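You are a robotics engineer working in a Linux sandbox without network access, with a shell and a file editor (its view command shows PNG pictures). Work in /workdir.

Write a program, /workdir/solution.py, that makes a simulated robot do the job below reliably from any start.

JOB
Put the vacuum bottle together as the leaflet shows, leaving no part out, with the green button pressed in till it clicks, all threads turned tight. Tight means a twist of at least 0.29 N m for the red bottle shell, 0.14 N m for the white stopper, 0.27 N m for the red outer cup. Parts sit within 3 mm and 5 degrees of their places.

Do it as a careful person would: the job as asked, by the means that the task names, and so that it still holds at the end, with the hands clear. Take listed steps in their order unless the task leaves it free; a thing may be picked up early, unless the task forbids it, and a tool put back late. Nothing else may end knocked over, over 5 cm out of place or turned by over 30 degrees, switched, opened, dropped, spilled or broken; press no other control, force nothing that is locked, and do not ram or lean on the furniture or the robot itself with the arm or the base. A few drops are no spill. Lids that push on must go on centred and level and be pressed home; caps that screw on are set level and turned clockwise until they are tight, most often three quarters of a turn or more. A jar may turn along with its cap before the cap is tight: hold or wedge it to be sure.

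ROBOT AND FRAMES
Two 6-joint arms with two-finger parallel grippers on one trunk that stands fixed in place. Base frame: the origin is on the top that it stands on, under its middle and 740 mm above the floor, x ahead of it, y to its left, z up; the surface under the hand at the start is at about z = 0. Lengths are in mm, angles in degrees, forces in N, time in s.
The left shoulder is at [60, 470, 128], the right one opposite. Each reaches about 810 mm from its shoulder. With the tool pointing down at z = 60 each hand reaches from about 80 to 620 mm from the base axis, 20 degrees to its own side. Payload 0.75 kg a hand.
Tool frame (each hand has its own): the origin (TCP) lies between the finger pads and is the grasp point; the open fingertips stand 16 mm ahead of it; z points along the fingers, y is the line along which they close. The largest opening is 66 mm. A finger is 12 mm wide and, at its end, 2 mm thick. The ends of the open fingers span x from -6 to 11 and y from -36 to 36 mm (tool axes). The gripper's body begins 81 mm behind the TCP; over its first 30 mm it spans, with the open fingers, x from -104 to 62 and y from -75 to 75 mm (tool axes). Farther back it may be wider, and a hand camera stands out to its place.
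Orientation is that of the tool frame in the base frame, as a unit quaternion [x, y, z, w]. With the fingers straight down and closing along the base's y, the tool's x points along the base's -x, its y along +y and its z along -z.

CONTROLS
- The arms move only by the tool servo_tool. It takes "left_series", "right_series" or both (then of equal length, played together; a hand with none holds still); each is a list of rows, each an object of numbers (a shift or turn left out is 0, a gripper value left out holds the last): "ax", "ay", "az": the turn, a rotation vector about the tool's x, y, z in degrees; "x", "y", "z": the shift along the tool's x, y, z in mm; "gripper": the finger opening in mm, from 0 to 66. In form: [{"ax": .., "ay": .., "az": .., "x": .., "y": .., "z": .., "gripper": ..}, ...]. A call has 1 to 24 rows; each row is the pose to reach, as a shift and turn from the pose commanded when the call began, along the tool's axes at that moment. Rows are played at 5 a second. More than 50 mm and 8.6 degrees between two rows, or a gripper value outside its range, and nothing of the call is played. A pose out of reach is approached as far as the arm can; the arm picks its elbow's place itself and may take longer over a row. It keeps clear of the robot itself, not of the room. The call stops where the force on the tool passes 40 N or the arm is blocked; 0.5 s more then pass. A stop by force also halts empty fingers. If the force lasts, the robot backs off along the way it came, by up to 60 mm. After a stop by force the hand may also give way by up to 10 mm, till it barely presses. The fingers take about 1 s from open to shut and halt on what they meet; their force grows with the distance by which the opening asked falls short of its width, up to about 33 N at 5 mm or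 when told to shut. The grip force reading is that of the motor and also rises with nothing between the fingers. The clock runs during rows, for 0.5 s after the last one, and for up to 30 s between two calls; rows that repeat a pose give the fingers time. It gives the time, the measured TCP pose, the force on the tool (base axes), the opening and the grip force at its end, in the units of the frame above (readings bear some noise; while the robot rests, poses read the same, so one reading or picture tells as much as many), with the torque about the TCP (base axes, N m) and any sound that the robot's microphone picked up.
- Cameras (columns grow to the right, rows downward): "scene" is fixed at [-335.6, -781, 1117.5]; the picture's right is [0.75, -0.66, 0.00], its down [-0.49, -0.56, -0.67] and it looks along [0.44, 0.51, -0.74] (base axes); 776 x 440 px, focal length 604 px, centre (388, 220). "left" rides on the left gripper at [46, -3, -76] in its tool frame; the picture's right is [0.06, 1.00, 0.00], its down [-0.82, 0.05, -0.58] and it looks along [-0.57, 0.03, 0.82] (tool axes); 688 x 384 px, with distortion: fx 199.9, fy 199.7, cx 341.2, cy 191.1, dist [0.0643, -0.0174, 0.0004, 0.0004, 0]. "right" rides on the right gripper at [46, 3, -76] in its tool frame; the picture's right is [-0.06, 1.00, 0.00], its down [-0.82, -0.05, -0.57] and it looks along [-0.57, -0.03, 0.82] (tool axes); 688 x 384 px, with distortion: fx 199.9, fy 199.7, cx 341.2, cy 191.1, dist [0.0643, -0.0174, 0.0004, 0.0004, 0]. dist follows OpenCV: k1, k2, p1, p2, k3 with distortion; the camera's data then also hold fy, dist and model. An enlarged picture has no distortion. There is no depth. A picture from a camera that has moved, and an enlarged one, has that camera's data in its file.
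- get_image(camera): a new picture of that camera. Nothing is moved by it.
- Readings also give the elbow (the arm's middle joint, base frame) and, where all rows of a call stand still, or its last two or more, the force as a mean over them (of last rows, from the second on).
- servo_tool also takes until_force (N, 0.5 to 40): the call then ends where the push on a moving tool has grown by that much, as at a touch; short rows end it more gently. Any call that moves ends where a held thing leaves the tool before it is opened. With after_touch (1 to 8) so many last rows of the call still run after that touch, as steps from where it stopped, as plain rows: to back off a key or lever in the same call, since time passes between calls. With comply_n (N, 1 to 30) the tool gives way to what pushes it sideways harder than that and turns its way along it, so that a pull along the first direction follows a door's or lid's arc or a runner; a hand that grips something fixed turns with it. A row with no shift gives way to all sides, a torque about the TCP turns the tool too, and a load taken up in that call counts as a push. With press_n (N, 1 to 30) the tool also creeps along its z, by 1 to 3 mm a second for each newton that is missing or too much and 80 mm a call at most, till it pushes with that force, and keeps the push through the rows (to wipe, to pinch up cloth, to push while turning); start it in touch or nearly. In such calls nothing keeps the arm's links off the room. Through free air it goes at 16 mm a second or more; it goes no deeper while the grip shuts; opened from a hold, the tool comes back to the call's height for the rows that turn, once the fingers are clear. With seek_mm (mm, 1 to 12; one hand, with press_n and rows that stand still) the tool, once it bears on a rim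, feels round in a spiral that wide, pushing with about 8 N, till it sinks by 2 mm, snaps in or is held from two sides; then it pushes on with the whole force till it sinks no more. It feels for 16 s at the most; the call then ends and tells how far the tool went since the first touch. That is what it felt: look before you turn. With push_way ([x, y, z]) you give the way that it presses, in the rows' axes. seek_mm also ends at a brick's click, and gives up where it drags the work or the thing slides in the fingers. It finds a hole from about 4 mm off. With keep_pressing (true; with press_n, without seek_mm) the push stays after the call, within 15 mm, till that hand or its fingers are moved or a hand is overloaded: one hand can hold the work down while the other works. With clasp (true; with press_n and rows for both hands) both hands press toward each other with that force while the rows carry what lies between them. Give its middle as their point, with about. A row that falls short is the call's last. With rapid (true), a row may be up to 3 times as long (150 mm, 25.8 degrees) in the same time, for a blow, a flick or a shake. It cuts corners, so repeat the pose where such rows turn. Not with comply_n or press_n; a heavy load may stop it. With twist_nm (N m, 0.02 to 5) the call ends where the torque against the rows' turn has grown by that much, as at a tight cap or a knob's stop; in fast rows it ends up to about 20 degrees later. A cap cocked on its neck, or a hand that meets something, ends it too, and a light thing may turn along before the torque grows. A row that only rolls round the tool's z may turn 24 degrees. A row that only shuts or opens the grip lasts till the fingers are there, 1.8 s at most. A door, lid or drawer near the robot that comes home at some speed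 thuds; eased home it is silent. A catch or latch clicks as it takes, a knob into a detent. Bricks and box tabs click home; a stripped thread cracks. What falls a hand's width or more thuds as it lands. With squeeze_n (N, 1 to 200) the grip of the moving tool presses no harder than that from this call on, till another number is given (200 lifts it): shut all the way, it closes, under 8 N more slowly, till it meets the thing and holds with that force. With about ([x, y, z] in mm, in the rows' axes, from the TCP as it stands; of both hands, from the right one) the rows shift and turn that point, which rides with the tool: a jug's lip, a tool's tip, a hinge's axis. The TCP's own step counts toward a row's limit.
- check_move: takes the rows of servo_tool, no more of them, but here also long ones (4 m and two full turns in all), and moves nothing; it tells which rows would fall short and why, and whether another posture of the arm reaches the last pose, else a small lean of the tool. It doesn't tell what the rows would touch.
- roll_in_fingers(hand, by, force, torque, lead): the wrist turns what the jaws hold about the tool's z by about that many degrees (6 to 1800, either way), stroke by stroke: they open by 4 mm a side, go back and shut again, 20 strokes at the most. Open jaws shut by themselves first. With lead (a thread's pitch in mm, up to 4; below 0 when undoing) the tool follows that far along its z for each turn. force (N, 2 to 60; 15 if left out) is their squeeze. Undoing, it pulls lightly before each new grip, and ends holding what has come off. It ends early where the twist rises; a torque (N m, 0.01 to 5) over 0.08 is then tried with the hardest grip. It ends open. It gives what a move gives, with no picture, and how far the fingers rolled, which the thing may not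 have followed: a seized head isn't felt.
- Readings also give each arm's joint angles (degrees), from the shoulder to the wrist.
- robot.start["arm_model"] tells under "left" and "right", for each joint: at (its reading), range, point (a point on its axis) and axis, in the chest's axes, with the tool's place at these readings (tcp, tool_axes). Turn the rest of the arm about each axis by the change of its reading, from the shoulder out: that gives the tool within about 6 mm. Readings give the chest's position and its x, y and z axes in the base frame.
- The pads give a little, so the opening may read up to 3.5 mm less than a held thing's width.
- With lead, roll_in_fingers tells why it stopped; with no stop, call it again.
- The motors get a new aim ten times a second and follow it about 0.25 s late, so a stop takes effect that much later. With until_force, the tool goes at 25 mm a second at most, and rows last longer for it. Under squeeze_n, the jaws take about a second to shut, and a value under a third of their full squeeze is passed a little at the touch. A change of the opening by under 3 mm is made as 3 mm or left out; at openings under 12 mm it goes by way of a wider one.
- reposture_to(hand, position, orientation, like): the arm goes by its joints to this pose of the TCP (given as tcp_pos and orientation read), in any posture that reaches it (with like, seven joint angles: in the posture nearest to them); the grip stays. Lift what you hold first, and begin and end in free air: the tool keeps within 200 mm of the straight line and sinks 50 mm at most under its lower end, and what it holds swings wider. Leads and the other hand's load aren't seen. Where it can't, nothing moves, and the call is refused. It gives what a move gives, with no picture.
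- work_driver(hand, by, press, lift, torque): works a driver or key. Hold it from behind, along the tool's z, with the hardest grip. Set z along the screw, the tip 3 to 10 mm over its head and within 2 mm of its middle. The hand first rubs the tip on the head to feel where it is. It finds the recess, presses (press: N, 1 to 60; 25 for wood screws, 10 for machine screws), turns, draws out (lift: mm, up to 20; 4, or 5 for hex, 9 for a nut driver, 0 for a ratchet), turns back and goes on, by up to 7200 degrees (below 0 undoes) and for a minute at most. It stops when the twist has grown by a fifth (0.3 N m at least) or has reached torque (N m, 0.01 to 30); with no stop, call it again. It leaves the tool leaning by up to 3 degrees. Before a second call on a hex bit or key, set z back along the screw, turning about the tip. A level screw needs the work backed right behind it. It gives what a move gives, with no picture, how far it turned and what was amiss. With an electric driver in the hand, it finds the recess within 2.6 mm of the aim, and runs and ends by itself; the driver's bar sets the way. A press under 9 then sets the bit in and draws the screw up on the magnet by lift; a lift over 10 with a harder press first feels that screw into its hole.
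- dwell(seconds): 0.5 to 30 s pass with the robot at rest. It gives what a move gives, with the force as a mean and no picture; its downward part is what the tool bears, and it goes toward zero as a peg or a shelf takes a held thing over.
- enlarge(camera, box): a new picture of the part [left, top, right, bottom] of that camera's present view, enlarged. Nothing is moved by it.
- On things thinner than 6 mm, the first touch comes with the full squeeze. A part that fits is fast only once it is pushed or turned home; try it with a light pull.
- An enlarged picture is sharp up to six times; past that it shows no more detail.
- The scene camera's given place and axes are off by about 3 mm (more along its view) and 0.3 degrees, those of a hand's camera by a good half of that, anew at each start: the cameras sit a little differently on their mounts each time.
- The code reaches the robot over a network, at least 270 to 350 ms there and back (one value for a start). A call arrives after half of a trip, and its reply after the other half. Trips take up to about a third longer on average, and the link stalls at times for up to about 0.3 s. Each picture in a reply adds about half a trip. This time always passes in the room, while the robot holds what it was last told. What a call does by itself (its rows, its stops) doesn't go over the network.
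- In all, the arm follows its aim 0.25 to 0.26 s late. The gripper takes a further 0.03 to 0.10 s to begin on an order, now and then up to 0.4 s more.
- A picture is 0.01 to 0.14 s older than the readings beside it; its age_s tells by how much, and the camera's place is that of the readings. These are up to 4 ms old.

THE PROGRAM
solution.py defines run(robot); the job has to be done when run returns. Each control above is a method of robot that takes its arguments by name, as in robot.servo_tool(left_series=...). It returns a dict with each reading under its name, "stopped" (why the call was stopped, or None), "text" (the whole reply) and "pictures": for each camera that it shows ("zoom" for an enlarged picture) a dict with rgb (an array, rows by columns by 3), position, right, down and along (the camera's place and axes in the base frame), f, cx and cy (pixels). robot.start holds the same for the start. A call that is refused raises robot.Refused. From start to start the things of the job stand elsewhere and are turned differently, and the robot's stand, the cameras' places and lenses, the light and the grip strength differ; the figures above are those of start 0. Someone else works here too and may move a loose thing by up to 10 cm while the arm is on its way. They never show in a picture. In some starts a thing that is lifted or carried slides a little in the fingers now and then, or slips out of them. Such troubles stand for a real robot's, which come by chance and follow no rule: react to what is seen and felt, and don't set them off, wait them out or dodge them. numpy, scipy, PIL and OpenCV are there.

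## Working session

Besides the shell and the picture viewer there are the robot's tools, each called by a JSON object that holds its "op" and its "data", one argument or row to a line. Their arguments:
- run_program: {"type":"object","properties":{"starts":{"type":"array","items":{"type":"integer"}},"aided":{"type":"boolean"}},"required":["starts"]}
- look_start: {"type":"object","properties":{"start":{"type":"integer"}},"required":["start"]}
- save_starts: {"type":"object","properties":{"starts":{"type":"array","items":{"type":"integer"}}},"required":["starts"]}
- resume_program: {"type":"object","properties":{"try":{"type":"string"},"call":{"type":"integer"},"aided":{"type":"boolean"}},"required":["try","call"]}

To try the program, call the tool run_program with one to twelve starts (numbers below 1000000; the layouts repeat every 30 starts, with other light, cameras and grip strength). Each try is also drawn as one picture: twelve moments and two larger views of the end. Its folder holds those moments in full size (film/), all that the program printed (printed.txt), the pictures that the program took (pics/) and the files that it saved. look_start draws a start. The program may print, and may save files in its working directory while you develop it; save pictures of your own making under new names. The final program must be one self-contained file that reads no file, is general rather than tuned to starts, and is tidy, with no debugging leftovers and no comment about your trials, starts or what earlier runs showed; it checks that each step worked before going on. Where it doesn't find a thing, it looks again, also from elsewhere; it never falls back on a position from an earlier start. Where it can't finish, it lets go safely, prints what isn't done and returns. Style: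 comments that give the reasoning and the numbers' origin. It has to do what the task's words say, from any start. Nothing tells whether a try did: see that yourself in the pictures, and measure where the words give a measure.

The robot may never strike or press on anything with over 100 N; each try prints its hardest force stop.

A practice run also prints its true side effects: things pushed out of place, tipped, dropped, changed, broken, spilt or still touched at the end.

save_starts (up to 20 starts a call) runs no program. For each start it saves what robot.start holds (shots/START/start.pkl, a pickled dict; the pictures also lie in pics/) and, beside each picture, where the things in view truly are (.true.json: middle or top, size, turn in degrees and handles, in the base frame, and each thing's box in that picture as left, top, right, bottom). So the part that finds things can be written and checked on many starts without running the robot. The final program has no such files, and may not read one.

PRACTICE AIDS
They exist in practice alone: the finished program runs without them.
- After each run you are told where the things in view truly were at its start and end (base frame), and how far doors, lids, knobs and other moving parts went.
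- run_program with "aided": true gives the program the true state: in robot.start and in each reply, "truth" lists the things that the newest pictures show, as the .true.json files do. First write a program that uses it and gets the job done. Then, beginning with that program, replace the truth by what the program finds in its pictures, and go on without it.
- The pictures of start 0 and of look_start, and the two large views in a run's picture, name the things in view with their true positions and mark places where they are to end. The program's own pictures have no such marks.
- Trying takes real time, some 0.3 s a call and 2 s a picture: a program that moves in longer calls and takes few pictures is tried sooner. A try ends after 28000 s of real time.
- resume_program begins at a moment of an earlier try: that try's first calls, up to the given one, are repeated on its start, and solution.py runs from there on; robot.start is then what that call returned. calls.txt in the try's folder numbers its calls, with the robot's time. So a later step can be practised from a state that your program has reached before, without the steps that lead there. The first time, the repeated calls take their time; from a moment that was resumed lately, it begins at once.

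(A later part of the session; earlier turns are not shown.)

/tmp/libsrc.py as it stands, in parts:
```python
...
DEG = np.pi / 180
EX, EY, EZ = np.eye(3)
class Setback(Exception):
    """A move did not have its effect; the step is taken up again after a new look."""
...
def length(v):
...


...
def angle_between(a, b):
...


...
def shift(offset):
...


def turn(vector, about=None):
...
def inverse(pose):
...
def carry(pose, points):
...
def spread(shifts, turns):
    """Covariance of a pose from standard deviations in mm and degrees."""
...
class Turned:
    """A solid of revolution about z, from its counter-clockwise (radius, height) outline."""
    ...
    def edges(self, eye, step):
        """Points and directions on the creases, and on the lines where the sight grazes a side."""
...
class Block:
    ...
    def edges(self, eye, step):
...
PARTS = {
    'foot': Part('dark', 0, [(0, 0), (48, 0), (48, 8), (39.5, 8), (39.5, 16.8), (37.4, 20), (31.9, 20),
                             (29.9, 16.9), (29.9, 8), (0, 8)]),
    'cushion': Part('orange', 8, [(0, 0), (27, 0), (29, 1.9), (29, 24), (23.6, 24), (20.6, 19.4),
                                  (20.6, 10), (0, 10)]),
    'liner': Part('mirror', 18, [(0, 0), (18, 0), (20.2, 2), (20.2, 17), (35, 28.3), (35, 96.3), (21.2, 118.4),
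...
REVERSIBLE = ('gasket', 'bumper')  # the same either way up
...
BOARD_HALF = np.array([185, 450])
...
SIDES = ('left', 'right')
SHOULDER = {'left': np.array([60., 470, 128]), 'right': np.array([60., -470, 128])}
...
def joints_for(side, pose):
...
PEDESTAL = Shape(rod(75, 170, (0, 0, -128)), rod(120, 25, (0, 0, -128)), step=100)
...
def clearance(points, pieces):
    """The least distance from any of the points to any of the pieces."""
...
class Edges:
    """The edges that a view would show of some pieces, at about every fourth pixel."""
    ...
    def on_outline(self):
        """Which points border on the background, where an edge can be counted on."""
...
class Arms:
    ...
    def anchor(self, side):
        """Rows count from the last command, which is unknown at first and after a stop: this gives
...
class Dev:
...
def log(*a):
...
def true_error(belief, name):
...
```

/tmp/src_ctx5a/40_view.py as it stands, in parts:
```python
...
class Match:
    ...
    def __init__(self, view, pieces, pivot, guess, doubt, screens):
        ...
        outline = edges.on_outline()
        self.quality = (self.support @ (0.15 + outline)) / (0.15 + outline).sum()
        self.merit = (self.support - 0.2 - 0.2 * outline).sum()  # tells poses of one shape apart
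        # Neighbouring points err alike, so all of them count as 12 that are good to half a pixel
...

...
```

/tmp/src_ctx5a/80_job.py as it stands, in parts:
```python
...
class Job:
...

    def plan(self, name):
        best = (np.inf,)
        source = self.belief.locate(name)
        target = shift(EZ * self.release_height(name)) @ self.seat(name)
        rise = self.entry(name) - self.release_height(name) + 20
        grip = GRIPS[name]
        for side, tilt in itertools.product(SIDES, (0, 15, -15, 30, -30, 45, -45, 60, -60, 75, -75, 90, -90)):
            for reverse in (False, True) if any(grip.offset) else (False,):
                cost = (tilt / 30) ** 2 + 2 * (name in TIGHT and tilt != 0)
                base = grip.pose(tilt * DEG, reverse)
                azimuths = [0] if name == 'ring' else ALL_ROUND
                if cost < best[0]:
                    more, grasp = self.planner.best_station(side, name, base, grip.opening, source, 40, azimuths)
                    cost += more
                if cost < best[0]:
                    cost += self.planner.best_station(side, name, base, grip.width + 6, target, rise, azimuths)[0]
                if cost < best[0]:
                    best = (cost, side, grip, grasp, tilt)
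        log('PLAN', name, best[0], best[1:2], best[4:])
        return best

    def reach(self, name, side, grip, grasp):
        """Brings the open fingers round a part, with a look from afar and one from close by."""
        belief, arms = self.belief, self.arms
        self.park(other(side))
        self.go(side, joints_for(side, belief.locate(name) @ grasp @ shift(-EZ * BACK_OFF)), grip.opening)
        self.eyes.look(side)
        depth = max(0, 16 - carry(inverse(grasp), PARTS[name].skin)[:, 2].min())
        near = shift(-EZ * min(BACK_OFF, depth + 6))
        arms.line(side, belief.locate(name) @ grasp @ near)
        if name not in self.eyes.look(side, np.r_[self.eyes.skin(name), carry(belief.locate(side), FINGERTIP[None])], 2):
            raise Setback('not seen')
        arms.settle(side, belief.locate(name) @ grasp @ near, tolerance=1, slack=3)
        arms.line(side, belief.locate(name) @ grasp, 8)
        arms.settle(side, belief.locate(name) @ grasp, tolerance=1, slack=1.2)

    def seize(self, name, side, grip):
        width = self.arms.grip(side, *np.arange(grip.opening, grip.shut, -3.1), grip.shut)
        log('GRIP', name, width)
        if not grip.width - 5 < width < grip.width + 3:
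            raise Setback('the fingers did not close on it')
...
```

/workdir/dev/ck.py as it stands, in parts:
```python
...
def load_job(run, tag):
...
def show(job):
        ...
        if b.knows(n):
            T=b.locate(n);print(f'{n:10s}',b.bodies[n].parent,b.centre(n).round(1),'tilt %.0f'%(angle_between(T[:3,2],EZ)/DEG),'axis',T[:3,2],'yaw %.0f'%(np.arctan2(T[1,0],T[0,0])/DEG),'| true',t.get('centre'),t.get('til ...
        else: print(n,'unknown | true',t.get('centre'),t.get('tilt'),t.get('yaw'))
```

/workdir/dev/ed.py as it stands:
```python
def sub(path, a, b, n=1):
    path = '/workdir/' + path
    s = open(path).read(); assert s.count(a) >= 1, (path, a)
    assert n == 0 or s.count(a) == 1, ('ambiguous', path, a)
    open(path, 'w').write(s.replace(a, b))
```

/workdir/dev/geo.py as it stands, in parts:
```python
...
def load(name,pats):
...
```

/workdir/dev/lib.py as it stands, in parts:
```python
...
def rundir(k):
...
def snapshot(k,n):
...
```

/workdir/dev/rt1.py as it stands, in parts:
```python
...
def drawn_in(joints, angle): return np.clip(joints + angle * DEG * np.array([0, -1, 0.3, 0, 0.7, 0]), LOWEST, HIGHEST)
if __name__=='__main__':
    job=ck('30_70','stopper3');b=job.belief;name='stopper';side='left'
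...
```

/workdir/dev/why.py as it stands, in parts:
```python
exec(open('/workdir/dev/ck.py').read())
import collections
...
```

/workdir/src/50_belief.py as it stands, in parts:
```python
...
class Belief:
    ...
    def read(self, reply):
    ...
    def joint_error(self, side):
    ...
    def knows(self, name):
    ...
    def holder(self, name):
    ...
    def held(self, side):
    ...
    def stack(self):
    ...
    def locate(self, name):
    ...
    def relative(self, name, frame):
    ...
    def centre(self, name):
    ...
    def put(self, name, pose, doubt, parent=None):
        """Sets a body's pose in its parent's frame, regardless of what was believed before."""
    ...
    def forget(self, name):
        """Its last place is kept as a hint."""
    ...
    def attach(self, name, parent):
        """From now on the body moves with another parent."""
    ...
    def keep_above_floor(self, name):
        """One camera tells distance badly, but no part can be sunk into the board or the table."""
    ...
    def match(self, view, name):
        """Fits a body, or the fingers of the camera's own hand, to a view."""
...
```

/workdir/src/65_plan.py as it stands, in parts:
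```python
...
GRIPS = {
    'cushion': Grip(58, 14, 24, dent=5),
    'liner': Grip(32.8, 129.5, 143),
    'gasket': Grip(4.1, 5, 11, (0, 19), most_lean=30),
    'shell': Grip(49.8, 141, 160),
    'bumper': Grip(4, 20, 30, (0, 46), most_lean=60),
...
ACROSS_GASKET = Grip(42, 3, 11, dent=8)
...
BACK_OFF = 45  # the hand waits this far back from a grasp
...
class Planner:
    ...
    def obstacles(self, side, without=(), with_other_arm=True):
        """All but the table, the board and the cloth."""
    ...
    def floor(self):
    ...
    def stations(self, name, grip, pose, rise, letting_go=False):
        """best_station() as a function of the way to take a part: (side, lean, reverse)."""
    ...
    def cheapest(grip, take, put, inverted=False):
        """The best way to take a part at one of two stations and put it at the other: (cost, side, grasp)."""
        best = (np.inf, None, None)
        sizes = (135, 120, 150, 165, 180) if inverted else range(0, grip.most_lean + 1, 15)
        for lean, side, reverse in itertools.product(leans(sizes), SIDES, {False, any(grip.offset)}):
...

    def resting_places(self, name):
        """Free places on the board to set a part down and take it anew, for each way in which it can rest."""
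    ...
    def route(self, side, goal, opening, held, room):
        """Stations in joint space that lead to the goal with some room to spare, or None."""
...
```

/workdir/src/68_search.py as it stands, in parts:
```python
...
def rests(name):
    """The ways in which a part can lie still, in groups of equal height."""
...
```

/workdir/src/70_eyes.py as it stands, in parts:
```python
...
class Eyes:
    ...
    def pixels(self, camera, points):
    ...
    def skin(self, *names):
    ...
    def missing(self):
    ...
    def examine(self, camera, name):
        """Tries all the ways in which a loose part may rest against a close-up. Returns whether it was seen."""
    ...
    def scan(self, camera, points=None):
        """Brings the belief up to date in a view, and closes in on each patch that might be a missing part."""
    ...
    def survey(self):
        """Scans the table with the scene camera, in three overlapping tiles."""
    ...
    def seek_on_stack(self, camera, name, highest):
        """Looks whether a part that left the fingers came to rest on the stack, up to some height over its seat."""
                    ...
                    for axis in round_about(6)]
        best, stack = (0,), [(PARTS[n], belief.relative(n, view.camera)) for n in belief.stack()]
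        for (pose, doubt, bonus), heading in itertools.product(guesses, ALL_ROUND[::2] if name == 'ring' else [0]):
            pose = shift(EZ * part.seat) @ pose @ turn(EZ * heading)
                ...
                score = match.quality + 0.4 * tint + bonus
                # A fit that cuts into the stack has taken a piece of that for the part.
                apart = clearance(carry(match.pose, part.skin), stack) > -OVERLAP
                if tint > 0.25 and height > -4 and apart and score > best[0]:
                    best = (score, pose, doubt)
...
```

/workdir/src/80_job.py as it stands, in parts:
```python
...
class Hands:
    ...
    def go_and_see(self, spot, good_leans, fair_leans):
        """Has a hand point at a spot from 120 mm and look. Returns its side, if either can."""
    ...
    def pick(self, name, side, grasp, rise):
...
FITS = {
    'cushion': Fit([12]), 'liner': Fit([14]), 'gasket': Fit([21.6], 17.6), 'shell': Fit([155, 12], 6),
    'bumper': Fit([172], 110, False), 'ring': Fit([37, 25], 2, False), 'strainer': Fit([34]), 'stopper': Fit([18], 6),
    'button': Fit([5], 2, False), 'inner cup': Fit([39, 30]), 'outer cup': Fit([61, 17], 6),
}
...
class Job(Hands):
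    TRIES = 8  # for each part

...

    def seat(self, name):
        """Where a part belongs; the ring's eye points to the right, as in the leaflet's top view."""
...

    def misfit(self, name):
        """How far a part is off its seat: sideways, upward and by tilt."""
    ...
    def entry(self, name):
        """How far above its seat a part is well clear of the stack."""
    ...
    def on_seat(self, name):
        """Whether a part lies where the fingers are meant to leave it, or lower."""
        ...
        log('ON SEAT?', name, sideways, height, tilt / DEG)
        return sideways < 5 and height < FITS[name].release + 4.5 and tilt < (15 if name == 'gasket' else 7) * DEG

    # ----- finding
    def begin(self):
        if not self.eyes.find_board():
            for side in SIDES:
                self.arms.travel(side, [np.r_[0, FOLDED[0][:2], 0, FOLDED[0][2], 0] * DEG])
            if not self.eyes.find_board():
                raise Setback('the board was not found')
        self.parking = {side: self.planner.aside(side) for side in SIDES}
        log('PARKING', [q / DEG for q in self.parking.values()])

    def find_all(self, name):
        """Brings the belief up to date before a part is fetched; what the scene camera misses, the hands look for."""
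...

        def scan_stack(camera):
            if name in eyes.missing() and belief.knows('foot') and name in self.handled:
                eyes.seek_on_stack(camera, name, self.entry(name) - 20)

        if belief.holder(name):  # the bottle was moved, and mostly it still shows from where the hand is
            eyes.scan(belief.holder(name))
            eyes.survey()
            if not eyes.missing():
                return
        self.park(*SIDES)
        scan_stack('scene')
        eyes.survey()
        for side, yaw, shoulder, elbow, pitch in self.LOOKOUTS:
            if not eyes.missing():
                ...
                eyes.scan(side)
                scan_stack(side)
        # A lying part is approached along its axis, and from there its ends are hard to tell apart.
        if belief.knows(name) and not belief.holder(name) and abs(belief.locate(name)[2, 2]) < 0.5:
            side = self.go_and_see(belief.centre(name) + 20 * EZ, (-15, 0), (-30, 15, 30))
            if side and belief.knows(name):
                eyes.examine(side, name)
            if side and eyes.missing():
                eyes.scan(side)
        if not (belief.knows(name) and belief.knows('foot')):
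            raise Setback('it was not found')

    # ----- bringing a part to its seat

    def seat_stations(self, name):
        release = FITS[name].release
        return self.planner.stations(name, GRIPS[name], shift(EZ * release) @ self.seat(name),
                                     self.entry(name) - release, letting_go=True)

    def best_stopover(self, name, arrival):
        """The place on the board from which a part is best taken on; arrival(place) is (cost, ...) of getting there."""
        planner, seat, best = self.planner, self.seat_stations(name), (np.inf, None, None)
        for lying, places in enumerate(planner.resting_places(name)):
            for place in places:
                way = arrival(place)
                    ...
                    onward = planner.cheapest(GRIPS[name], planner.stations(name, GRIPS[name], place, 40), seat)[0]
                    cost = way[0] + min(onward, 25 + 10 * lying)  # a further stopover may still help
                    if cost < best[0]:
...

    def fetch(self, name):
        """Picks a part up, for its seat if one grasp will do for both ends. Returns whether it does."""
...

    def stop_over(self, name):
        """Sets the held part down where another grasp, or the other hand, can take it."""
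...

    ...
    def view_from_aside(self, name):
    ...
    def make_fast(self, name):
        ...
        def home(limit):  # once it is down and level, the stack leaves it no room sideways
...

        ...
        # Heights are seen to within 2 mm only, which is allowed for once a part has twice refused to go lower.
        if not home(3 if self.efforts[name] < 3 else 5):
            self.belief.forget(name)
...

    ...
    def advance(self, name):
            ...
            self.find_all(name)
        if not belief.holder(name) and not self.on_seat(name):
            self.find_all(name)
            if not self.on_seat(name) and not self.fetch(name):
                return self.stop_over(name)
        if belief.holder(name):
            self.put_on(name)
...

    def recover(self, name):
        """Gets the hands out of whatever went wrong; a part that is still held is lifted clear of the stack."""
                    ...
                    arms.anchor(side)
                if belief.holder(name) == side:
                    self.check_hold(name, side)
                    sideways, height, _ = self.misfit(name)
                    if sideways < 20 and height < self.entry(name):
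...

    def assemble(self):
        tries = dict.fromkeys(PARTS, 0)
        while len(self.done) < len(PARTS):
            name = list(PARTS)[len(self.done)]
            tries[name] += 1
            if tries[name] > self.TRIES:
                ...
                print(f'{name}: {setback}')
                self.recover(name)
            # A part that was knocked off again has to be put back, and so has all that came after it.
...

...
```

```bash
cd /workdir && cat > dev/sk2.py <<'EOF'
exec(open('/workdir/dev/lib.py').read())
import re
from scipy.spatial import cKDTree
Dev.f=open('/dev/null','w')
cases=[]
for f in sorted(glob.glob('/workdir/runs/03[1-6]*/log.txt')+glob.glob('/workdir/runs/042*/log.txt')):
    for l in open(f):
        m=re.match(r'\[(\d+) .*ON STACK\? ([a-z ]+) ([\d.]+)$',l.strip())
        if m and float(m[3])>0: d=f.split('/')[-2];cases.append((f'{int(d[:3])}_{d[9:]}',int(m[1]),m[2],float(m[3])))
cases+=[('30_84',n,'gasket',0) for n in (162,165,166,310)]
class FE(Eyes):
    def __init__(s,b,v): s.belief,s.v,s.leads=b,v,{}
    def close_up(s,*a): return s.v
for run,n,name,score in cases:
    try: b,v=snapshot(run,n)
    except Exception as e: print(run,n,e);continue
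    v.gain=pickle.load(open(sorted(glob.glob(rundir(run)+'/ck_*'),key=os.path.getmtime)[-1],'rb')).get('gains',{}).get(v.camera.split()[0],1)
    b.forget(name);done=b.stack();highest=max(PARTS[k].seat+PARTS[k].height for k in done)-PARTS[name].seat
    FE(b,v).seek_on_stack(v.camera,name,highest)
    if not b.knows(name): print(run,n,name,v.camera,score,'none');continue
    m=b.match(v,name);bare=Edges(v,[(PARTS[k],b.relative(k,v.camera)) for k in done],[])
    out=[]
    for r in (2.5,3.5):
        new=cKDTree(np.c_[bare.pixels]).query(m.edges.pixels)[0]>r
        w=.15+m.edges.on_outline();out+=[new.mean(),(m.support*w)[new].sum()/w[new].sum()]
    print(run,n,name,v.camera,score,'q%.2f'%m.quality,np.array(out),b.relative(name,'foot')[:3,3]-EZ*PARTS[name].seat,true_error(b,name))
EOF
sed -i 's/-OVERLAP/-99/' src/70_eyes.py; python3 dev/sk2.py
```

```text
33_84 166 gasket scene camera 0.89 q0.60 [0.7  0.61 0.63 0.63] [-1.34 -4.07 19.39] err[-2.  -6.2  4.6] tilt 34.4/33
33_84 199 gasket scene camera 1.12 q0.78 [0.76 0.78 0.69 0.78] [-1.6  -3.04 19.21] err[-2.  -8.6  6.6] tilt 32.5/33
35_84 166 gasket scene camera 0.89 q0.60 [0.7  0.61 0.63 0.63] [-1.34 -4.07 19.39] err[-2.  -6.2  4.6] tilt 34.4/33
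35_84 188 gasket scene camera 1.03 q0.75 [0.78 0.78 0.71 0.78] [ 0.98 -4.68 19.84] err[-2.2 -6.3  5.6] tilt 43.0/43
35_84 278 gasket scene camera 1.24 none
35_84 284 gasket right camera 1.05 q0.76 [0.83 0.76 0.73 0.77] [-0.07 -6.48 12.46] err[ 0.8 -7.8  2.6] tilt 14.0/166
35_84 366 gasket right camera 0.66 q0.52 [0.94 0.5  0.91 0.49] [-2.57 -8.26 10.15] err[ 83.7 603.5  34.1] tilt 33.1/179
36_63 564 bumper right camera 1.2 q0.80 [0.55 0.82 0.47 0.86] [-0.05  0.59 -0.51] err[-1.6 -1.2 -0.5] tilt 0.2/0
36_64 387 bumper right camera 1.08 q0.67 [0.58 0.66 0.47 0.72] [-0.77 -0.25 -2.56] err[ 1.4 -0.8 -2.3] tilt 1.8/0
36_66 377 bumper left camera 1.13 q0.73 [0.56 0.76 0.42 0.78] [-0.41  0.15 -1.85] err[-0.7 -2.8 -1.7] tilt 0.4/0
36_69 425 bumper left camera 1.12 q0.71 [0.64 0.71 0.42 0.7 ] [-0.71 -0.09 -1.74] err[-0.  -3.2 -1.4] tilt 0.1/0
36_71 376 bumper right camera 1.15 q0.69 [0.53 0.84 0.43 0.84] [-0.25  0.52 -0.18] err[3.6 0.2 0.1] tilt 0.2/0
36_74 409 bumper left camera 1.23 q0.89 [0.63 0.89 0.55 0.88] [ 0.2  -0.46  0.14] err[-1.3 -2.9 -0. ] tilt 0.4/0
36_75 400 bumper left camera 1.23 none
36_75 403 bumper scene camera 1.24 q0.82 [0.56 0.92 0.49 0.92] [ 0.52  0.6  -0.61] err[ 2.6  5.6 -0.4] tilt 0.3/0
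36_76 388 bumper left camera 1.23 q0.82 [0.5  0.88 0.42 0.91] [-0.2   0.37 -0.77] err[ 0.6 -1.  -0.5] tilt 0.2/0
36_76 616 button left camera 1.03 q0.78 [0.91 0.78 0.9  0.78] [ 7.97 -0.73  6.82] err[ 0.9 -1.7  0.4] tilt 43.5/44
36_77 361 bumper left camera 1.2 q0.82 [0.55 0.86 0.44 0.86] [ 0.1  -0.28 -0.14] err[-3.6 -4.  -0.1] tilt 0.5/0
36_80 372 bumper right camera 1.17 q0.76 [0.63 0.8  0.46 0.83] [-0.26 -0.53 -1.77] err[ 5.6 -2.1 -1.3] tilt 0.7/0
36_81 381 bumper left camera 1.2 q0.77 [0.57 0.82 0.46 0.87] [-0.56 -0.32 -0.99] err[ 5.7 -2.  -0.7] tilt 0.1/0
42_1000 475 bumper left camera 1.08 q0.66 [0.59 0.71 0.41 0.72] [-0.39 -0.27 -1.43] err[ 6.4 -0.1 -1.4] tilt 0.1/0
42_1013 513 bumper left camera 1.11 q0.69 [0.55 0.73 0.43 0.77] [-0.61 -0.08 -0.92] err[-3.4 -2.2 -1. ] tilt 0.4/0
42_1020 353 bumper left camera 1.21 q0.82 [0.66 0.84 0.55 0.83] [ 0.35 -0.27 -0.53] err[ 2.1 -1.9  0. ] tilt 0.3/0
42_1022 462 bumper left camera 1.23 q0.83 [0.5  0.92 0.42 0.92] [ 0.13 -0.41 -0.22] err[ 0.4  1.4 -0. ] tilt 0.1/0
42_1022 502 ring scene camera 1.17 q0.74 [0.69 0.73 0.55 0.71] [-0.37 -0.18  0.64] err[0.6 0.9 0.8] tilt 0.4/0
42_1044 415 bumper right camera 1.2 q0.78 [0.6  0.81 0.42 0.87] [-0.42 -0.71 -2.21] err[-0.2 -3.5 -2. ] tilt 1.7/0
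42_1045 399 bumper left camera 1.21 q0.78 [0.58 0.85 0.43 0.9 ] [-0.61  0.03 -1.07] err[ 4.7 -5.3 -0.8] tilt 0.5/0
42_1045 469 strainer scene camera 0.97 q0.62 [0.5  0.5  0.29 0.34] [-8.45 -0.78 -1.18] err[-94.7  35.1 144.2] tilt 11.7/0
42_1058 373 bumper left camera 1.19 q0.79 [0.51 0.88 0.45 0.88] [ 0.37 -0.14 -0.58] err[ 0.6 -1.3 -0.4] tilt 0.4/0
42_1069 385 bumper left camera 1.16 q0.76 [0.55 0.83 0.42 0.85] [-0.62  0.2  -2.58] err[ 2.6 -0.6 -2.5] tilt 1.8/0
42_1079 351 bumper right camera 1.2 q0.79 [0.64 0.82 0.44 0.88] [-0.05 -0.85 -0.96] err[ 7.7 -3.1 -0.9] tilt 0.4/0
42_78 444 bumper right camera 1.16 q0.76 [0.5  0.89 0.41 0.92] [-0.09 -0.54 -0.31] err[ 1.3  1.9 -0.5] tilt 0.3/0
42_78 521 strainer scene camera 0.88 q0.61 [0.51 0.56 0.31 0.36] [-2.19 -4.99  1.03] err[-153.7  -25.2  154.3] tilt 8.2/83
30_84 162 gasket right camera 0 q0.77 [0.82 0.79 0.75 0.79] [-0.11 -0.38 16.66] err[-0.8 -2.8  1.9] tilt 32.9/33
30_84 165 gasket scene camera 0 q0.62 [0.71 0.65 0.64 0.66] [-1.32 -3.96 19.05] err[-2.  -6.1  4.3] tilt 35.0/33
30_84 166 gasket scene camera 0 q0.61 [0.69 0.62 0.63 0.65] [-1.33 -4.03 19.42] err[-2.  -6.2  4.7] tilt 34.1/33
30_84 310 gasket right camera 0 q0.72 [0.8  0.73 0.75 0.73] [-2.28 -3.68 17.51] err[-1.9 -5.9  2. ] tilt 34.1/34
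```

```bash
cd /workdir && cat > /tmp/e.py <<'EOF'
import sys; sys.path.insert(0,'/workdir/dev')
from ed import sub
sub('src/40_view.py','''        self.quality = (self.support @ (0.15 + outline)) / (0.15 + outline).sum()
''','''        self.weights = 0.15 + outline
        self.quality = self.support @ self.weights / self.weights.sum()
''')
sub('src/70_eyes.py','''        best, stack = (0,), [(PARTS[n], belief.relative(n, view.camera)) for n in belief.stack()]
''','''        bare = Edges(view, [(PARTS[n], belief.relative(n, view.camera)) for n in belief.stack()], []).pixels
        best = (0,)
''')
sub('src/70_eyes.py','''                # A fit that cuts into the stack has taken a piece of that for the part.
                apart = clearance(carry(match.pose, part.skin), stack) > -99
                if tint > 0.25 and height > -4 and apart and score > best[0]:''','''                # The shell's neck is much like the strainer: only edges that the bare stack lacks speak for a part.
                own = match.weights * (length(match.edges.pixels[:, None] - bare) > 3.5).all(1)
                if tint > 0.25 and height > -4 and match.support @ own > 0.5 * own.sum() and score > best[0]:''')

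sub('src/80_job.py','''        return sideways < 5 and height < FITS[name].release + 4.5 and tilt < (15 if name == 'gasket' else 7) * DEG
''','''        return sideways < 5 and height < FITS[name].release + 4.5 and tilt < (15 if name == 'gasket' else 7) * DEG
''')
sub('src/80_job.py','''        def scan_stack(camera):
            if name in eyes.missing() and belief.knows('foot') and name in self.handled:
                eyes.seek_on_stack(camera, name, self.entry(name) - 20)
''','''        def scan_stack(camera):  # if it was last seen over the bottle
            if (name in eyes.missing() and name in self.handled and belief.knows('foot')
                    and length(belief.centre(name)[:2] - belief.centre('foot')[:2]) < 70):
                eyes.seek_on_stack(camera, name, self.entry(name) - 20)
                if belief.knows(name):
                    self.view_from_aside(name)
''')
sub('src/80_job.py','''        scan_stack('scene')
        eyes.survey()
''','''        eyes.survey()
        scan_stack('scene')
''')
sub('src/80_job.py','''        # A lying part is approached along its axis, and from there its ends are hard to tell apart.
        if belief.knows(name) and not belief.holder(name) and abs(belief.locate(name)[2, 2]) < 0.5:
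            side = self.go_and_see(belief.centre(name) + 20 * EZ, (-15, 0), (-30, 15, 30))
            if side and belief.knows(name):
                eyes.examine(side, name)
            if side and eyes.missing():
                eyes.scan(side)
        if not (belief.knows(name) and belief.knows('foot')):
            raise Setback('it was not found')
''','''        if not (belief.knows(name) and belief.knows('foot')):
            raise Setback('it was not found')

    def look_closely(self, name):
        """Has a hand look down on a part, from where its ends are best told apart."""
        belief, eyes = self.belief, self.eyes
        side = self.go_and_see(belief.centre(name) + 20 * EZ, (-15, 0), (-30, 15, 30))
        if side and belief.knows(name):
            eyes.leads[name] = 0
            eyes.examine(side, name)
        if side and eyes.missing():
            eyes.scan(side)
        if not (belief.knows(name) and belief.knows('foot')):
            raise Setback('it is no longer where it was')
''')
a=open('/workdir/src/80_job.py').read()
i,j=a.index('    def fetch(self, name):'),a.index('    def stop_over(self, name):')
a=a[:i]+'''    def plan(self, name):
        """How to pick a part up, if a hand can: (side, grasp, rise, whether that grasp will do at its seat)."""
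        belief, planner = self.belief, self.planner
        belief.keep_above_floor(name)
        if name in REVERSIBLE and belief.locate(name)[2, 2] < 0:
            belief.bodies[name].pose = belief.bodies[name].pose @ turn(EX * np.pi, PARTS[name].centre)
        sideways, height, tilt = self.misfit(name)
        grip = self.grips[name] = ACROSS_GASKET if name == 'gasket' and tilt > 18 * DEG else GRIPS[name]
        rise = max(40, self.entry(name) - height) if sideways < 20 else 40
        take, inverted = planner.stations(name, grip, belief.locate(name), rise), tilt > 130 * DEG
        cost, side, grasp = np.inf, None, None
        if grip is GRIPS[name] and name == self.due():
            cost, side, grasp = planner.cheapest(grip, take, self.seat_stations(name), inverted)
        log('PLAN', name, cost, side)
        if cost > 16:
            total, _, way = self.best_stopover(name, lambda place: planner.cheapest(
                grip, take, planner.stations(name, grip, place, 40, letting_go=True), inverted))
            log('STOPOVER', total, way and way[:2])
            if cost >= total + 4:
                return way and (*way[1:], rise, False)
        return side, grasp, rise, True

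    def in_the_way(self, name):
        """The loose part nearby, if any, that keeps the hands from a part."""
        belief = self.belief
        gaps = {n: clearance(self.eyes.skin(name), [(PARTS[n], belief.locate(n))])
                for n in PARTS if belief.knows(n) and n not in (name, *belief.stack())}
        neighbours = sorted((n for n in gaps if gaps[n] < Turned.MARGIN), key=gaps.get)
        try:
            for neighbour in neighbours:
                belief.bodies[neighbour].known = False
                if self.plan(name):
                    return neighbour
        finally:
            for neighbour in neighbours:
                belief.bodies[neighbour].known = True
        return None

    def fetch(self, name):
        """Picks a part up for its seat; where no grasp will do, it or what is in the way is set down elsewhere."""
        plan = self.belief.locate(name)[2, 2] > 0.85 and self.plan(name)
        if not plan:  # an odd pose may be an error of a look from afar
            self.look_closely(name)
            plan = self.plan(name)
        if not plan:
            name = self.in_the_way(name)
            log('IN THE WAY', name)
            plan = name and self.plan(name)
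        if not plan:
            raise Setback('no hand can get at it')
        side, grasp, rise, direct = plan
        self.handled[name] = len(self.arms.sounds)
        self.pick(name, side, grasp, rise)
        if not direct:
            self.stop_over(name)

'''+a[j:]
open('/workdir/src/80_job.py','w').write(a)
sub('src/80_job.py','''    def seat(self, name):''','''    def due(self):
        return next((name for name in PARTS if name not in self.done), None)

    def seat(self, name):''')
sub('src/80_job.py','''        if not belief.holder(name) and not self.on_seat(name):
            self.find_all(name)
            if not self.on_seat(name) and not self.fetch(name):
                return self.stop_over(name)
''','''        for held in filter(belief.holder, PARTS):
            if held != name:
                self.stop_over(held)
        if not belief.holder(name) and not self.on_seat(name):
            self.find_all(name)
            if not self.on_seat(name):
                self.fetch(name)
''')
sub('src/80_job.py','''    def recover(self, name):''','''    def recover(self):''')
sub('src/80_job.py','''        for side in SIDES:
            try:
                if side in arms.adrift:
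                    arms.anchor(side)
                if belief.holder(name) == side:
''','''        for side in SIDES:
            name = belief.held(side)
            try:
                if side in arms.adrift:
                    arms.anchor(side)
                if name:
''')
sub('src/80_job.py','''                if belief.holder(name) == side:
                    continue
''','''                if belief.held(side):
                    continue
''')
sub('src/80_job.py','''        while len(self.done) < len(PARTS):
            name = list(PARTS)[len(self.done)]
''','''        while name := self.due():
''')
sub('src/80_job.py','self.recover(name)','self.recover()')
sub('src/80_job.py','TRIES = 8 ','TRIES = 10 ')
sub('src/80_job.py','''        for lying, places in enumerate(planner.resting_places(name)):''','''        for rank, places in enumerate(planner.resting_places(name)):''')
sub('src/80_job.py','25 + 10 * lying)','25 + 10 * rank)')
sub('src/80_job.py','''        if not home(3 if self.efforts[name] < 3 else 5):''','''        if not home(3 if self.efforts[name] < 3 else 5) or self.misfit(name)[1] < -6:''')
EOF
python3 /tmp/e.py && python3 dev/sk2.py | grep -v bumper; grep -h "SEATED?\|DOWN?" runs/036*/log.txt runs/042*/log.txt | sed 's/.*\(SEATED\|DOWN\)? /\1 /' | python3 -c "
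import sys,re,collections
d=collections.defaultdict(list)
for l in sys.stdin:
    k,v=l.split('[');d[k].append(float(v.strip(' ]\n').split()[1]))
for k,v in sorted(d.items()): print(k,len(v),sorted(v)[:4],sorted(v)[-2:])"
```

```text
33_84 166 gasket scene camera 0.89 q0.60 [0.7  0.61 0.63 0.63] [-1.34 -4.07 19.39] err[-2.  -6.2  4.6] tilt 34.4/33
33_84 199 gasket scene camera 1.12 q0.78 [0.76 0.78 0.69 0.78] [-1.6  -3.04 19.21] err[-2.  -8.6  6.6] tilt 32.5/33
35_84 166 gasket scene camera 0.89 q0.60 [0.7  0.61 0.63 0.63] [-1.34 -4.07 19.39] err[-2.  -6.2  4.6] tilt 34.4/33
35_84 188 gasket scene camera 1.03 q0.75 [0.78 0.78 0.71 0.78] [ 0.98 -4.68 19.84] err[-2.2 -6.3  5.6] tilt 43.0/43
35_84 278 gasket scene camera 1.24 none
35_84 284 gasket right camera 1.05 q0.76 [0.83 0.76 0.73 0.77] [-0.07 -6.48 12.46] err[ 0.8 -7.8  2.6] tilt 14.0/166
35_84 366 gasket right camera 0.66 none
36_76 616 button left camera 1.03 q0.78 [0.91 0.78 0.9  0.78] [ 7.97 -0.73  6.82] err[ 0.9 -1.7  0.4] tilt 43.5/44
42_1022 502 ring scene camera 1.17 q0.74 [0.69 0.73 0.55 0.71] [-0.37 -0.18  0.64] err[0.6 0.9 0.8] tilt 0.4/0
42_1045 469 strainer scene camera 0.97 none
42_78 521 strainer scene camera 0.88 none
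30_84 162 gasket right camera 0 q0.77 [0.82 0.79 0.75 0.79] [-0.11 -0.38 16.66] err[-0.8 -2.8  1.9] tilt 32.9/33
30_84 165 gasket scene camera 0 q0.62 [0.71 0.65 0.64 0.66] [-1.32 -3.96 19.05] err[-2.  -6.1  4.3] tilt 35.0/33
30_84 166 gasket scene camera 0 q0.61 [0.69 0.62 0.63 0.65] [-1.33 -4.03 19.42] err[-2.  -6.2  4.7] tilt 34.1/33
30_84 310 gasket right camera 0 q0.72 [0.8  0.73 0.75 0.73] [-2.28 -3.68 17.51] err[-1.9 -5.9  2. ] tilt 34.1/34
DOWN bumper  21 [106.67, 107.72, 107.87, 107.93] [110.96, 111.52]
DOWN button  15 [0.01, 0.29, 0.98, 1.09] [4.1, 6.33]
DOWN cushion  24 [-4.78, -3.44, -2.59, -2.06] [1.12, 2.51]
DOWN gasket  22 [14.7, 15.56, 16.4, 16.55] [18.54, 19.01]
DOWN inner cup  14 [-0.66, -0.21, -0.2, -0.08] [0.31, 0.34]
DOWN liner  22 [-0.98, -0.81, -0.63, -0.59] [0.62, 0.72]
DOWN outer cup  14 [5.28, 5.76, 5.79, 5.86] [6.6, 7.33]
DOWN ring  19 [0.64, 0.69, 0.89, 0.94] [4.66, 5.65]
DOWN shell  22 [4.05, 4.54, 4.82, 5.04] [8.69, 11.25]
DOWN stopper  18 [5.49, 5.67, 5.95, 6.0] [6.63, 6.63]
DOWN strainer  20 [-7.58, -4.12, -0.75, -0.46] [1.08, 1.09]
SEATED bumper  21 [-2.58, -2.56, -2.21, -1.85] [-0.13, 0.13]
SEATED button  14 [-0.67, -0.52, -0.26, -0.22] [0.34, 0.52]
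SEATED cushion  23 [-0.6, 0.01, 0.04, 0.09] [1.15, 1.37]
SEATED gasket  22 [-0.57, -0.48, -0.21, -0.18] [1.25, 1.31]
SEATED inner cup  14 [-0.01, 0.01, 0.13, 0.19] [0.85, 0.85]
SEATED liner  22 [0.18, 0.22, 0.29, 0.48] [1.6, 1.82]
SEATED outer cup  14 [-0.63, -0.52, -0.37, -0.37] [0.1, 0.22]
SEATED ring  20 [0.19, 0.21, 0.21, 0.22] [1.6, 1.63]
SEATED shell  21 [-2.11, -1.98, -1.95, -1.94] [-0.86, -0.22]
SEATED stopper  18 [-0.41, -0.23, -0.16, -0.12] [0.88, 1.16]
SEATED strainer  20 [-10.32, -9.05, -0.62, -0.17] [0.85, 0.85]
```

```bash
cd /workdir && python3 - <<'EOF'
import sys; sys.path.insert(0,'/workdir/dev')
from ed import sub
sub('src/80_job.py','''                scan_stack(side)
''','''                scan_stack(side)
        if name in eyes.missing() and name in self.handled and belief.knows('foot'):
            self.view_from_aside(name)
''')
EOF
cat > dev/dry.py <<'EOF'
exec(open('/workdir/dev/ck.py').read())
def dry(job,n,verbose=False):
    """plans a part all the way to its seat without moving; returns a short story"""
    b=job.belief;story=[];Dev.f=sys.stdout if verbose else open('/dev/null','w')
    home={s:job.parking[s] for s in SIDES}
    def move(side,pose,held,opening):
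        q=joints_for(side,pose)
        if not any(job.planner.route(side,q,opening,held,room) for room in (25,12)): raise Setback('no way')
        b.joints[side]=q-b.joint_error(side)
    def park():
        for s in SIDES: b.joints[s]=home[s]-b.joint_error(s);b.opening[s]=66
    def pick(name,side,grasp,rise):
        park();g=job.grips[name];move(side,b.locate(name)@grasp@shift(-EZ*BACK_OFF),None,g.opening)
        b.joints[side]=joints_for(side,b.locate(name)@grasp)-b.joint_error(side);b.opening[side]=g.width;b.attach(name,side)
        b.joints[side]=joints_for(side,shift(EZ*rise)@b.locate(side))-b.joint_error(side)
        story.append(f'{name[:4]}:{side[0]}{angle_between(-grasp[:3,2],EZ)/DEG:.0f}')
    def set_down(name,side,place,grasp):
        move(side,shift(EZ*40)@place@grasp,name,b.opening[side])
        b.put(name,place,spread(.5,.3));story.append(f'>{angle_between(place[:3,2],EZ)/DEG:.0f}');park()
    job.pick,job.set_down,job.look_closely=pick,set_down,lambda name:None
    try:
        for _ in range(5):
            if b.holder(n): job.stop_over(n)
            job.fetch(n)
            if b.holder(n): return ' '.join(story)+' OK'
        return ' '.join(story)+' LOOP'
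    except Setback as e: return ' '.join(story)+' FAIL '+str(e)
if __name__=='__main__' and sys.argv[1:]:
    for a in sys.argv[1:]:
        run,tag=a.split(':');job=load_job(run,tag);t=time.process_time()
        print(a,dry(job,job.due()),'%.0fs'%(time.process_time()-t),flush=True)
EOF
python3 dev/dry.py 42_1077:shell8 42_1013:stopper8 42_1044:button8 42_1058:button8 42_1022:button8 42_1079:ring2
```

```text
42_1077:shell8 stra:l15 >0 shel:l90 OK 11s
42_1013:stopper8 stop:l150 >90 stop:l45 OK 23s
42_1044:button8 butt:r135 >90 butt:r45 OK 15s
42_1058:button8 butt:r135 >90 butt:r45 OK 18s
42_1022:button8 >180 butt:r135 >90 butt:r45 OK 18s
42_1079:ring2 ring:l15 OK 0s
```

```bash
cd /workdir && python3 - <<'EOF'
import sys; sys.path.insert(0,'/workdir/dev')
from ed import sub
sub('src/65_plan.py','''        sizes = (135, 120, 150, 165, 180) if inverted else''','''        # Near the table the hand can lean 50 degrees to the camera's side and 40 to the other: just a quarter turn.
        sizes = (130, 120, 150, 165, 180) if inverted else''')
EOF
cat > dev/dry2.py <<'EOF'
# random rests after a drop: can the planner bring the part home?
exec(open('/workdir/dev/dry.py').read().replace("__name__=='__main__'","False"))
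rng=np.random.default_rng(int(sys.argv[1]));names=[a.replace('_',' ') for a in sys.argv[3:]] or list(PARTS)[1:]
runs=[d for d in sorted(glob.glob('/workdir/runs/036_start*')) if os.path.exists(d+'/ck_outer1.pkl')]
for k in range(int(sys.argv[2])):
    n=names[k%len(names)];d=runs[rng.integers(len(runs))];run='36_'+d.split('start')[1]
    job=load_job(run,n.split()[0]+'1');b=job.belief;Dev.f=open('/dev/null','w')
    if not b.knows('board') or not b.knows(n): 
        job=load_job(run,'liner1');b=job.belief
        if n=='cushion': b.put(n,shift([200,-50,8]),spread(.5,.3));job.done=['foot']
        else: continue
    c=b.centre(n);groups=rests(n);f=b.centre('foot')
    while True:
        gi=rng.integers(len(groups));g=groups[gi];pose=turn(EZ*rng.uniform(0,6.3))@g[0]
        t=rng.choice([0,0,rng.uniform()]);spot=np.r_[(c+(f-c)*t)[:2]+rng.normal(size=2)*50,0]
        inside=(BOARD_HALF-abs(carry(inverse(b.locate('board')),spot)[:2])).min()
        pose=shift(spot+EZ*(8*(inside>0)+b.locate('board')[2,3]))@pose;pts=carry(pose,PARTS[n].skin)
        if clearance(pts,job.planner.obstacles('left',[n])+[(PEDESTAL,shift(SHOULDER['left']))])>1 and clearance(pts,job.planner.floor())>-.6: break
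    b.put(n,pose,spread(.5,.3));t0=time.process_time()
    print(run,n,spot[:2].round(),'y0 %.0f'%f[1],'tilt %.0f'%(angle_between(pose[:3,2],EZ)/DEG),'az %.0f'%(np.arctan2(pose[1,2],pose[0,2])/DEG),'|',dry(job,n),'%.0fs'%(time.process_time()-t0),flush=True)
EOF
(timeout 560 python3 dev/dry2.py 1 66 > /tmp/d1.txt 2>&1 &) ; timeout 560 python3 dev/dry2.py 2 66 > /tmp/d2.txt 2>&1; sleep 3; cat /tmp/d1.txt /tmp/d2.txt | cut -c1-150
```

```text
36_71 cushion [261. -12.] y0 62 tilt 90 az -17 | cush:l60 OK 1s
36_80 liner [332. -14.] y0 61 tilt 0 az 0 | line:l15 OK 0s
36_77 gasket [ 109. -313.] y0 -40 tilt 90 az 119 | gask:r30 >0 gask:r0 OK 6s
36_69 shell [422. 166.] y0 -40 tilt 90 az 73 | shel:l45 OK 0s
36_71 bumper [ 392. -272.] y0 59 tilt 0 az 0 | bump:r30 OK 1s
36_76 ring [491. 350.] y0 9 tilt 0 az 0 | ring:l15 OK 0s
36_74 strainer [ 334. -174.] y0 -49 tilt 180 az 23 | stra:r130 >83 stra:r30 OK 11s
36_77 stopper [235.  89.] y0 -44 tilt 0 az 0 | stop:r15 OK 1s
36_74 button [ 257. -108.] y0 -53 tilt 90 az -113 | butt:r60 OK 2s
36_69 inner cup [ 331. -122.] y0 -43 tilt 0 az 0 | inne:r30 OK 1s
36_77 outer cup [ 366. -420.] y0 -47 tilt 180 az 174 | oute:r150 >90 oute:r30 OK 26s
36_77 cushion [223.   4.] y0 -38 tilt 180 az 89 | cush:r130 >90 cush:r30 OK 41s
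36_66 liner [380. -73.] y0 5 tilt 180 az 59 |  FAIL no hand can get at it 1s
36_76 gasket [ 240. -410.] y0 7 tilt 0 az 0 | gask:r15 OK 1s
36_66 shell [444. 195.] y0 6 tilt 90 az 137 | shel:l45 OK 0s
36_77 bumper [ 503. -396.] y0 -45 tilt 0 az 0 | bump:r0 OK 1s
36_66 ring [436. 343.] y0 6 tilt 0 az 0 | ring:l15 OK 0s
36_71 strainer [ 477. -130.] y0 60 tilt 0 az 0 | stra:r30 OK 0s
36_64 stopper [242. 103.] y0 60 tilt 180 az -80 | stop:l130 >90 stop:l30 OK 32s
36_76 button [ 198. -234.] y0 9 tilt 42 az -177 | butt:r15 OK 0s
36_76 inner cup [465.  74.] y0 9 tilt 90 az 54 | inne:l45 OK 0s
36_71 outer cup [ 523. -264.] y0 58 tilt 180 az -95 | oute:r130 >90 oute:r45 OK 27s
36_63 cushion [245. -62.] y0 9 tilt 180 az 141 | cush:r130 >90 cush:r30 OK 35s
36_75 liner [423.  -9.] y0 15 tilt 90 az 143 | line:r90 OK 12s
36_77 cushion [246.   0.] y0 -38 tilt 90 az -176 | cush:l45 OK 1s
36_76 liner [ 390. -152.] y0 8 tilt 90 az -146 | line:r45 OK 0s
36_71 gasket [ 325. -272.] y0 62 tilt 90 az -61 | bump:r0 >0 gask:r30 >0 gask:r30 OK 19s
36_75 shell [416.  91.] y0 16 tilt 0 az 0 | shel:l30 OK 0s
36_66 bumper [ 473. -242.] y0 6 tilt 90 az 147 | bump:r45 OK 1s
36_64 ring [380. 296.] y0 60 tilt 0 az 0 | ring:l15 OK 0s
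36_63 strainer [502. 172.] y0 11 tilt 83 az -178 | stra:l30 OK 0s
36_77 stopper [250. 296.] y0 -44 tilt 90 az -177 | stop:l45 OK 0s
36_66 button [ 334. -402.] y0 7 tilt 0 az 0 | butt:r15 OK 0s
36_63 inner cup [491. -55.] y0 12 tilt 0 az 0 | inne:r30 OK 0s
36_63 outer cup [ 506. -429.] y0 12 tilt 180 az 2 | oute:r130 >90 oute:r30 OK 28s
36_76 cushion [355. -70.] y0 8 tilt 180 az 75 | cush:r150 >90 cush:r30 OK 24s
36_76 liner [ 449. -162.] y0 8 tilt 0 az 0 | line:r15 OK 0s
36_63 gasket [ 246. -433.] y0 10 tilt 90 az 139 | gask:r45 >0 gask:r15 OK 6s
36_77 shell [394. 104.] y0 -42 tilt 90 az -102 | shel:r75 OK 1s
36_74 bumper [ 386. -373.] y0 -49 tilt 90 az 168 | bump:r30 OK 0s
36_64 ring [386. 439.] y0 60 tilt 0 az 0 | ring:l15 OK 0s
36_69 strainer [385. -22.] y0 -42 tilt 180 az -148 | stra:l130 >83 stra:l45 OK 11s
36_76 stopper [213. 320.] y0 8 tilt 0 az 0 | stop:l15 OK 0s
36_74 button [ 278. -318.] y0 -53 tilt 0 az 0 | butt:r15 OK 0s
36_71 inner cup [496. -16.] y0 58 tilt 0 az 0 | inne:r30 OK 0s
36_64 outer cup [ 542. -445.] y0 59 tilt 0 az 0 | oute:r30 OK 0s
36_66 cushion [205. -62.] y0 5 tilt 0 az 0 | cush:r0 OK 0s
36_80 liner [ 349. -164.] y0 61 tilt 180 az -32 |  FAIL no hand can get at it 1s
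36_75 gasket [ 194. -230.] y0 16 tilt 90 az -38 | gask:r45 >0 gask:r15 OK 6s
36_71 shell [503. 211.] y0 61 tilt 0 az 0 | shel:l30 OK 0s
36_66 bumper [383. -88.] y0 6 tilt 90 az 125 | bump:l60 OK 2s
36_76 ring [399. 356.] y0 9 tilt 0 az 0 | ring:l15 OK 0s
36_64 strainer [488. -27.] y0 60 tilt 180 az 157 | stra:r165 >180 stra:r130 >83 stra:r45 OK 16s
36_69 stopper [363. 366.] y0 -43 tilt 90 az 32 | stop:l45 OK 0s
36_63 button [ 273. -269.] y0 11 tilt 0 az 0 | butt:r15 OK 0s
36_66 inner cup [380.  31.] y0 7 tilt 90 az -127 |  FAIL no hand can get at it 1s
36_80 outer cup [ 445. -321.] y0 55 tilt 90 az 100 | oute:r45 OK 0s
36_74 cushion [134. -28.] y0 -44 tilt 0 az 0 | cush:r0 OK 1s
36_76 liner [ 387. -231.] y0 8 tilt 90 az 8 | line:r75 OK 0s
36_74 gasket [ 208. -298.] y0 -43 tilt 0 az 0 | gask:r0 OK 0s
36_74 shell [357. 221.] y0 -43 tilt 0 az 0 | shel:l45 OK 0s
36_64 bumper [ 379. -303.] y0 58 tilt 0 az 0 | bump:r30 OK 1s
36_69 ring [276. 296.] y0 -43 tilt 0 az 0 | ring:l30 OK 0s
36_64 strainer [518.   7.] y0 60 tilt 0 az 0 | stra:l30 OK 0s
36_66 stopper [263. 397.] y0 7 tilt 90 az -97 | stop:l45 OK 0s
36_80 button [ 374. -320.] y0 55 tilt 42 az -163 | butt:r30 OK 0s
36_77 inner cup [ 506. -246.] y0 -47 tilt 90 az -132 | inne:r30 OK 0s
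36_80 outer cup [ 368. -346.] y0 55 tilt 90 az 20 | oute:r45 OK 0s
36_74 cushion [110. -77.] y0 -44 tilt 0 az 0 | cush:r0 OK 1s
36_63 liner [ 346. -105.] y0 9 tilt 0 az 0 | line:r15 OK 0s
36_71 gasket [ 299. -179.] y0 62 tilt 0 az 0 | gask:r30 OK 1s
36_64 shell [393.  84.] y0 58 tilt 180 az 73 |  FAIL no hand can get at it 1s
36_63 bumper [ 398. -360.] y0 11 tilt 90 az -90 | bump:r30 OK 0s
36_80 ring [380. 294.] y0 56 tilt 0 az 0 | ring:l15 OK 0s
36_66 strainer [317. 135.] y0 7 tilt 0 az 0 | stra:l15 OK 0s
36_64 stopper [145. 299.] y0 60 tilt 0 az 0 | stop:l0 OK 0s
36_66 button [ 316. -310.] y0 7 tilt 42 az 1 | butt:r15 OK 7s
36_80 inner cup [298. 223.] y0 55 tilt 180 az 38 | inne:l130 >90 inne:l30 OK 31s
36_80 outer cup [ 356. -351.] y0 55 tilt 180 az -42 | oute:r150 >90 oute:r45 OK 31s
36_74 cushion [199. -43.] y0 -44 tilt 0 az 0 | cush:r0 OK 1s
36_71 liner [ 460. -185.] y0 62 tilt 0 az 0 | line:r30 OK 0s
36_80 gasket [ 125. -232.] y0 61 tilt 0 az 0 | gask:r30 OK 1s
36_74 shell [457. 124.] y0 -43 tilt 180 az -127 |  FAIL no hand can get at it 1s
36_80 bumper [ 401. -242.] y0 57 tilt 0 az 0 | bump:r30 OK 1s
36_76 ring [338. 330.] y0 9 tilt 0 az 0 | ring:l15 OK 0s
36_69 strainer [374.  -4.] y0 -42 tilt 83 az -106 |  FAIL no hand can get at it 1s
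36_75 stopper [197. 416.] y0 14 tilt 0 az 0 | stop:l15 OK 1s
36_74 button [ 291. -327.] y0 -53 tilt 42 az -173 | butt:r15 OK 0s
36_69 inner cup [ 491. -127.] y0 -43 tilt 90 az 2 | inne:r90 OK 0s
36_76 outer cup [ 329. -389.] y0 9 tilt 0 az 0 | oute:r30 OK 0s
```

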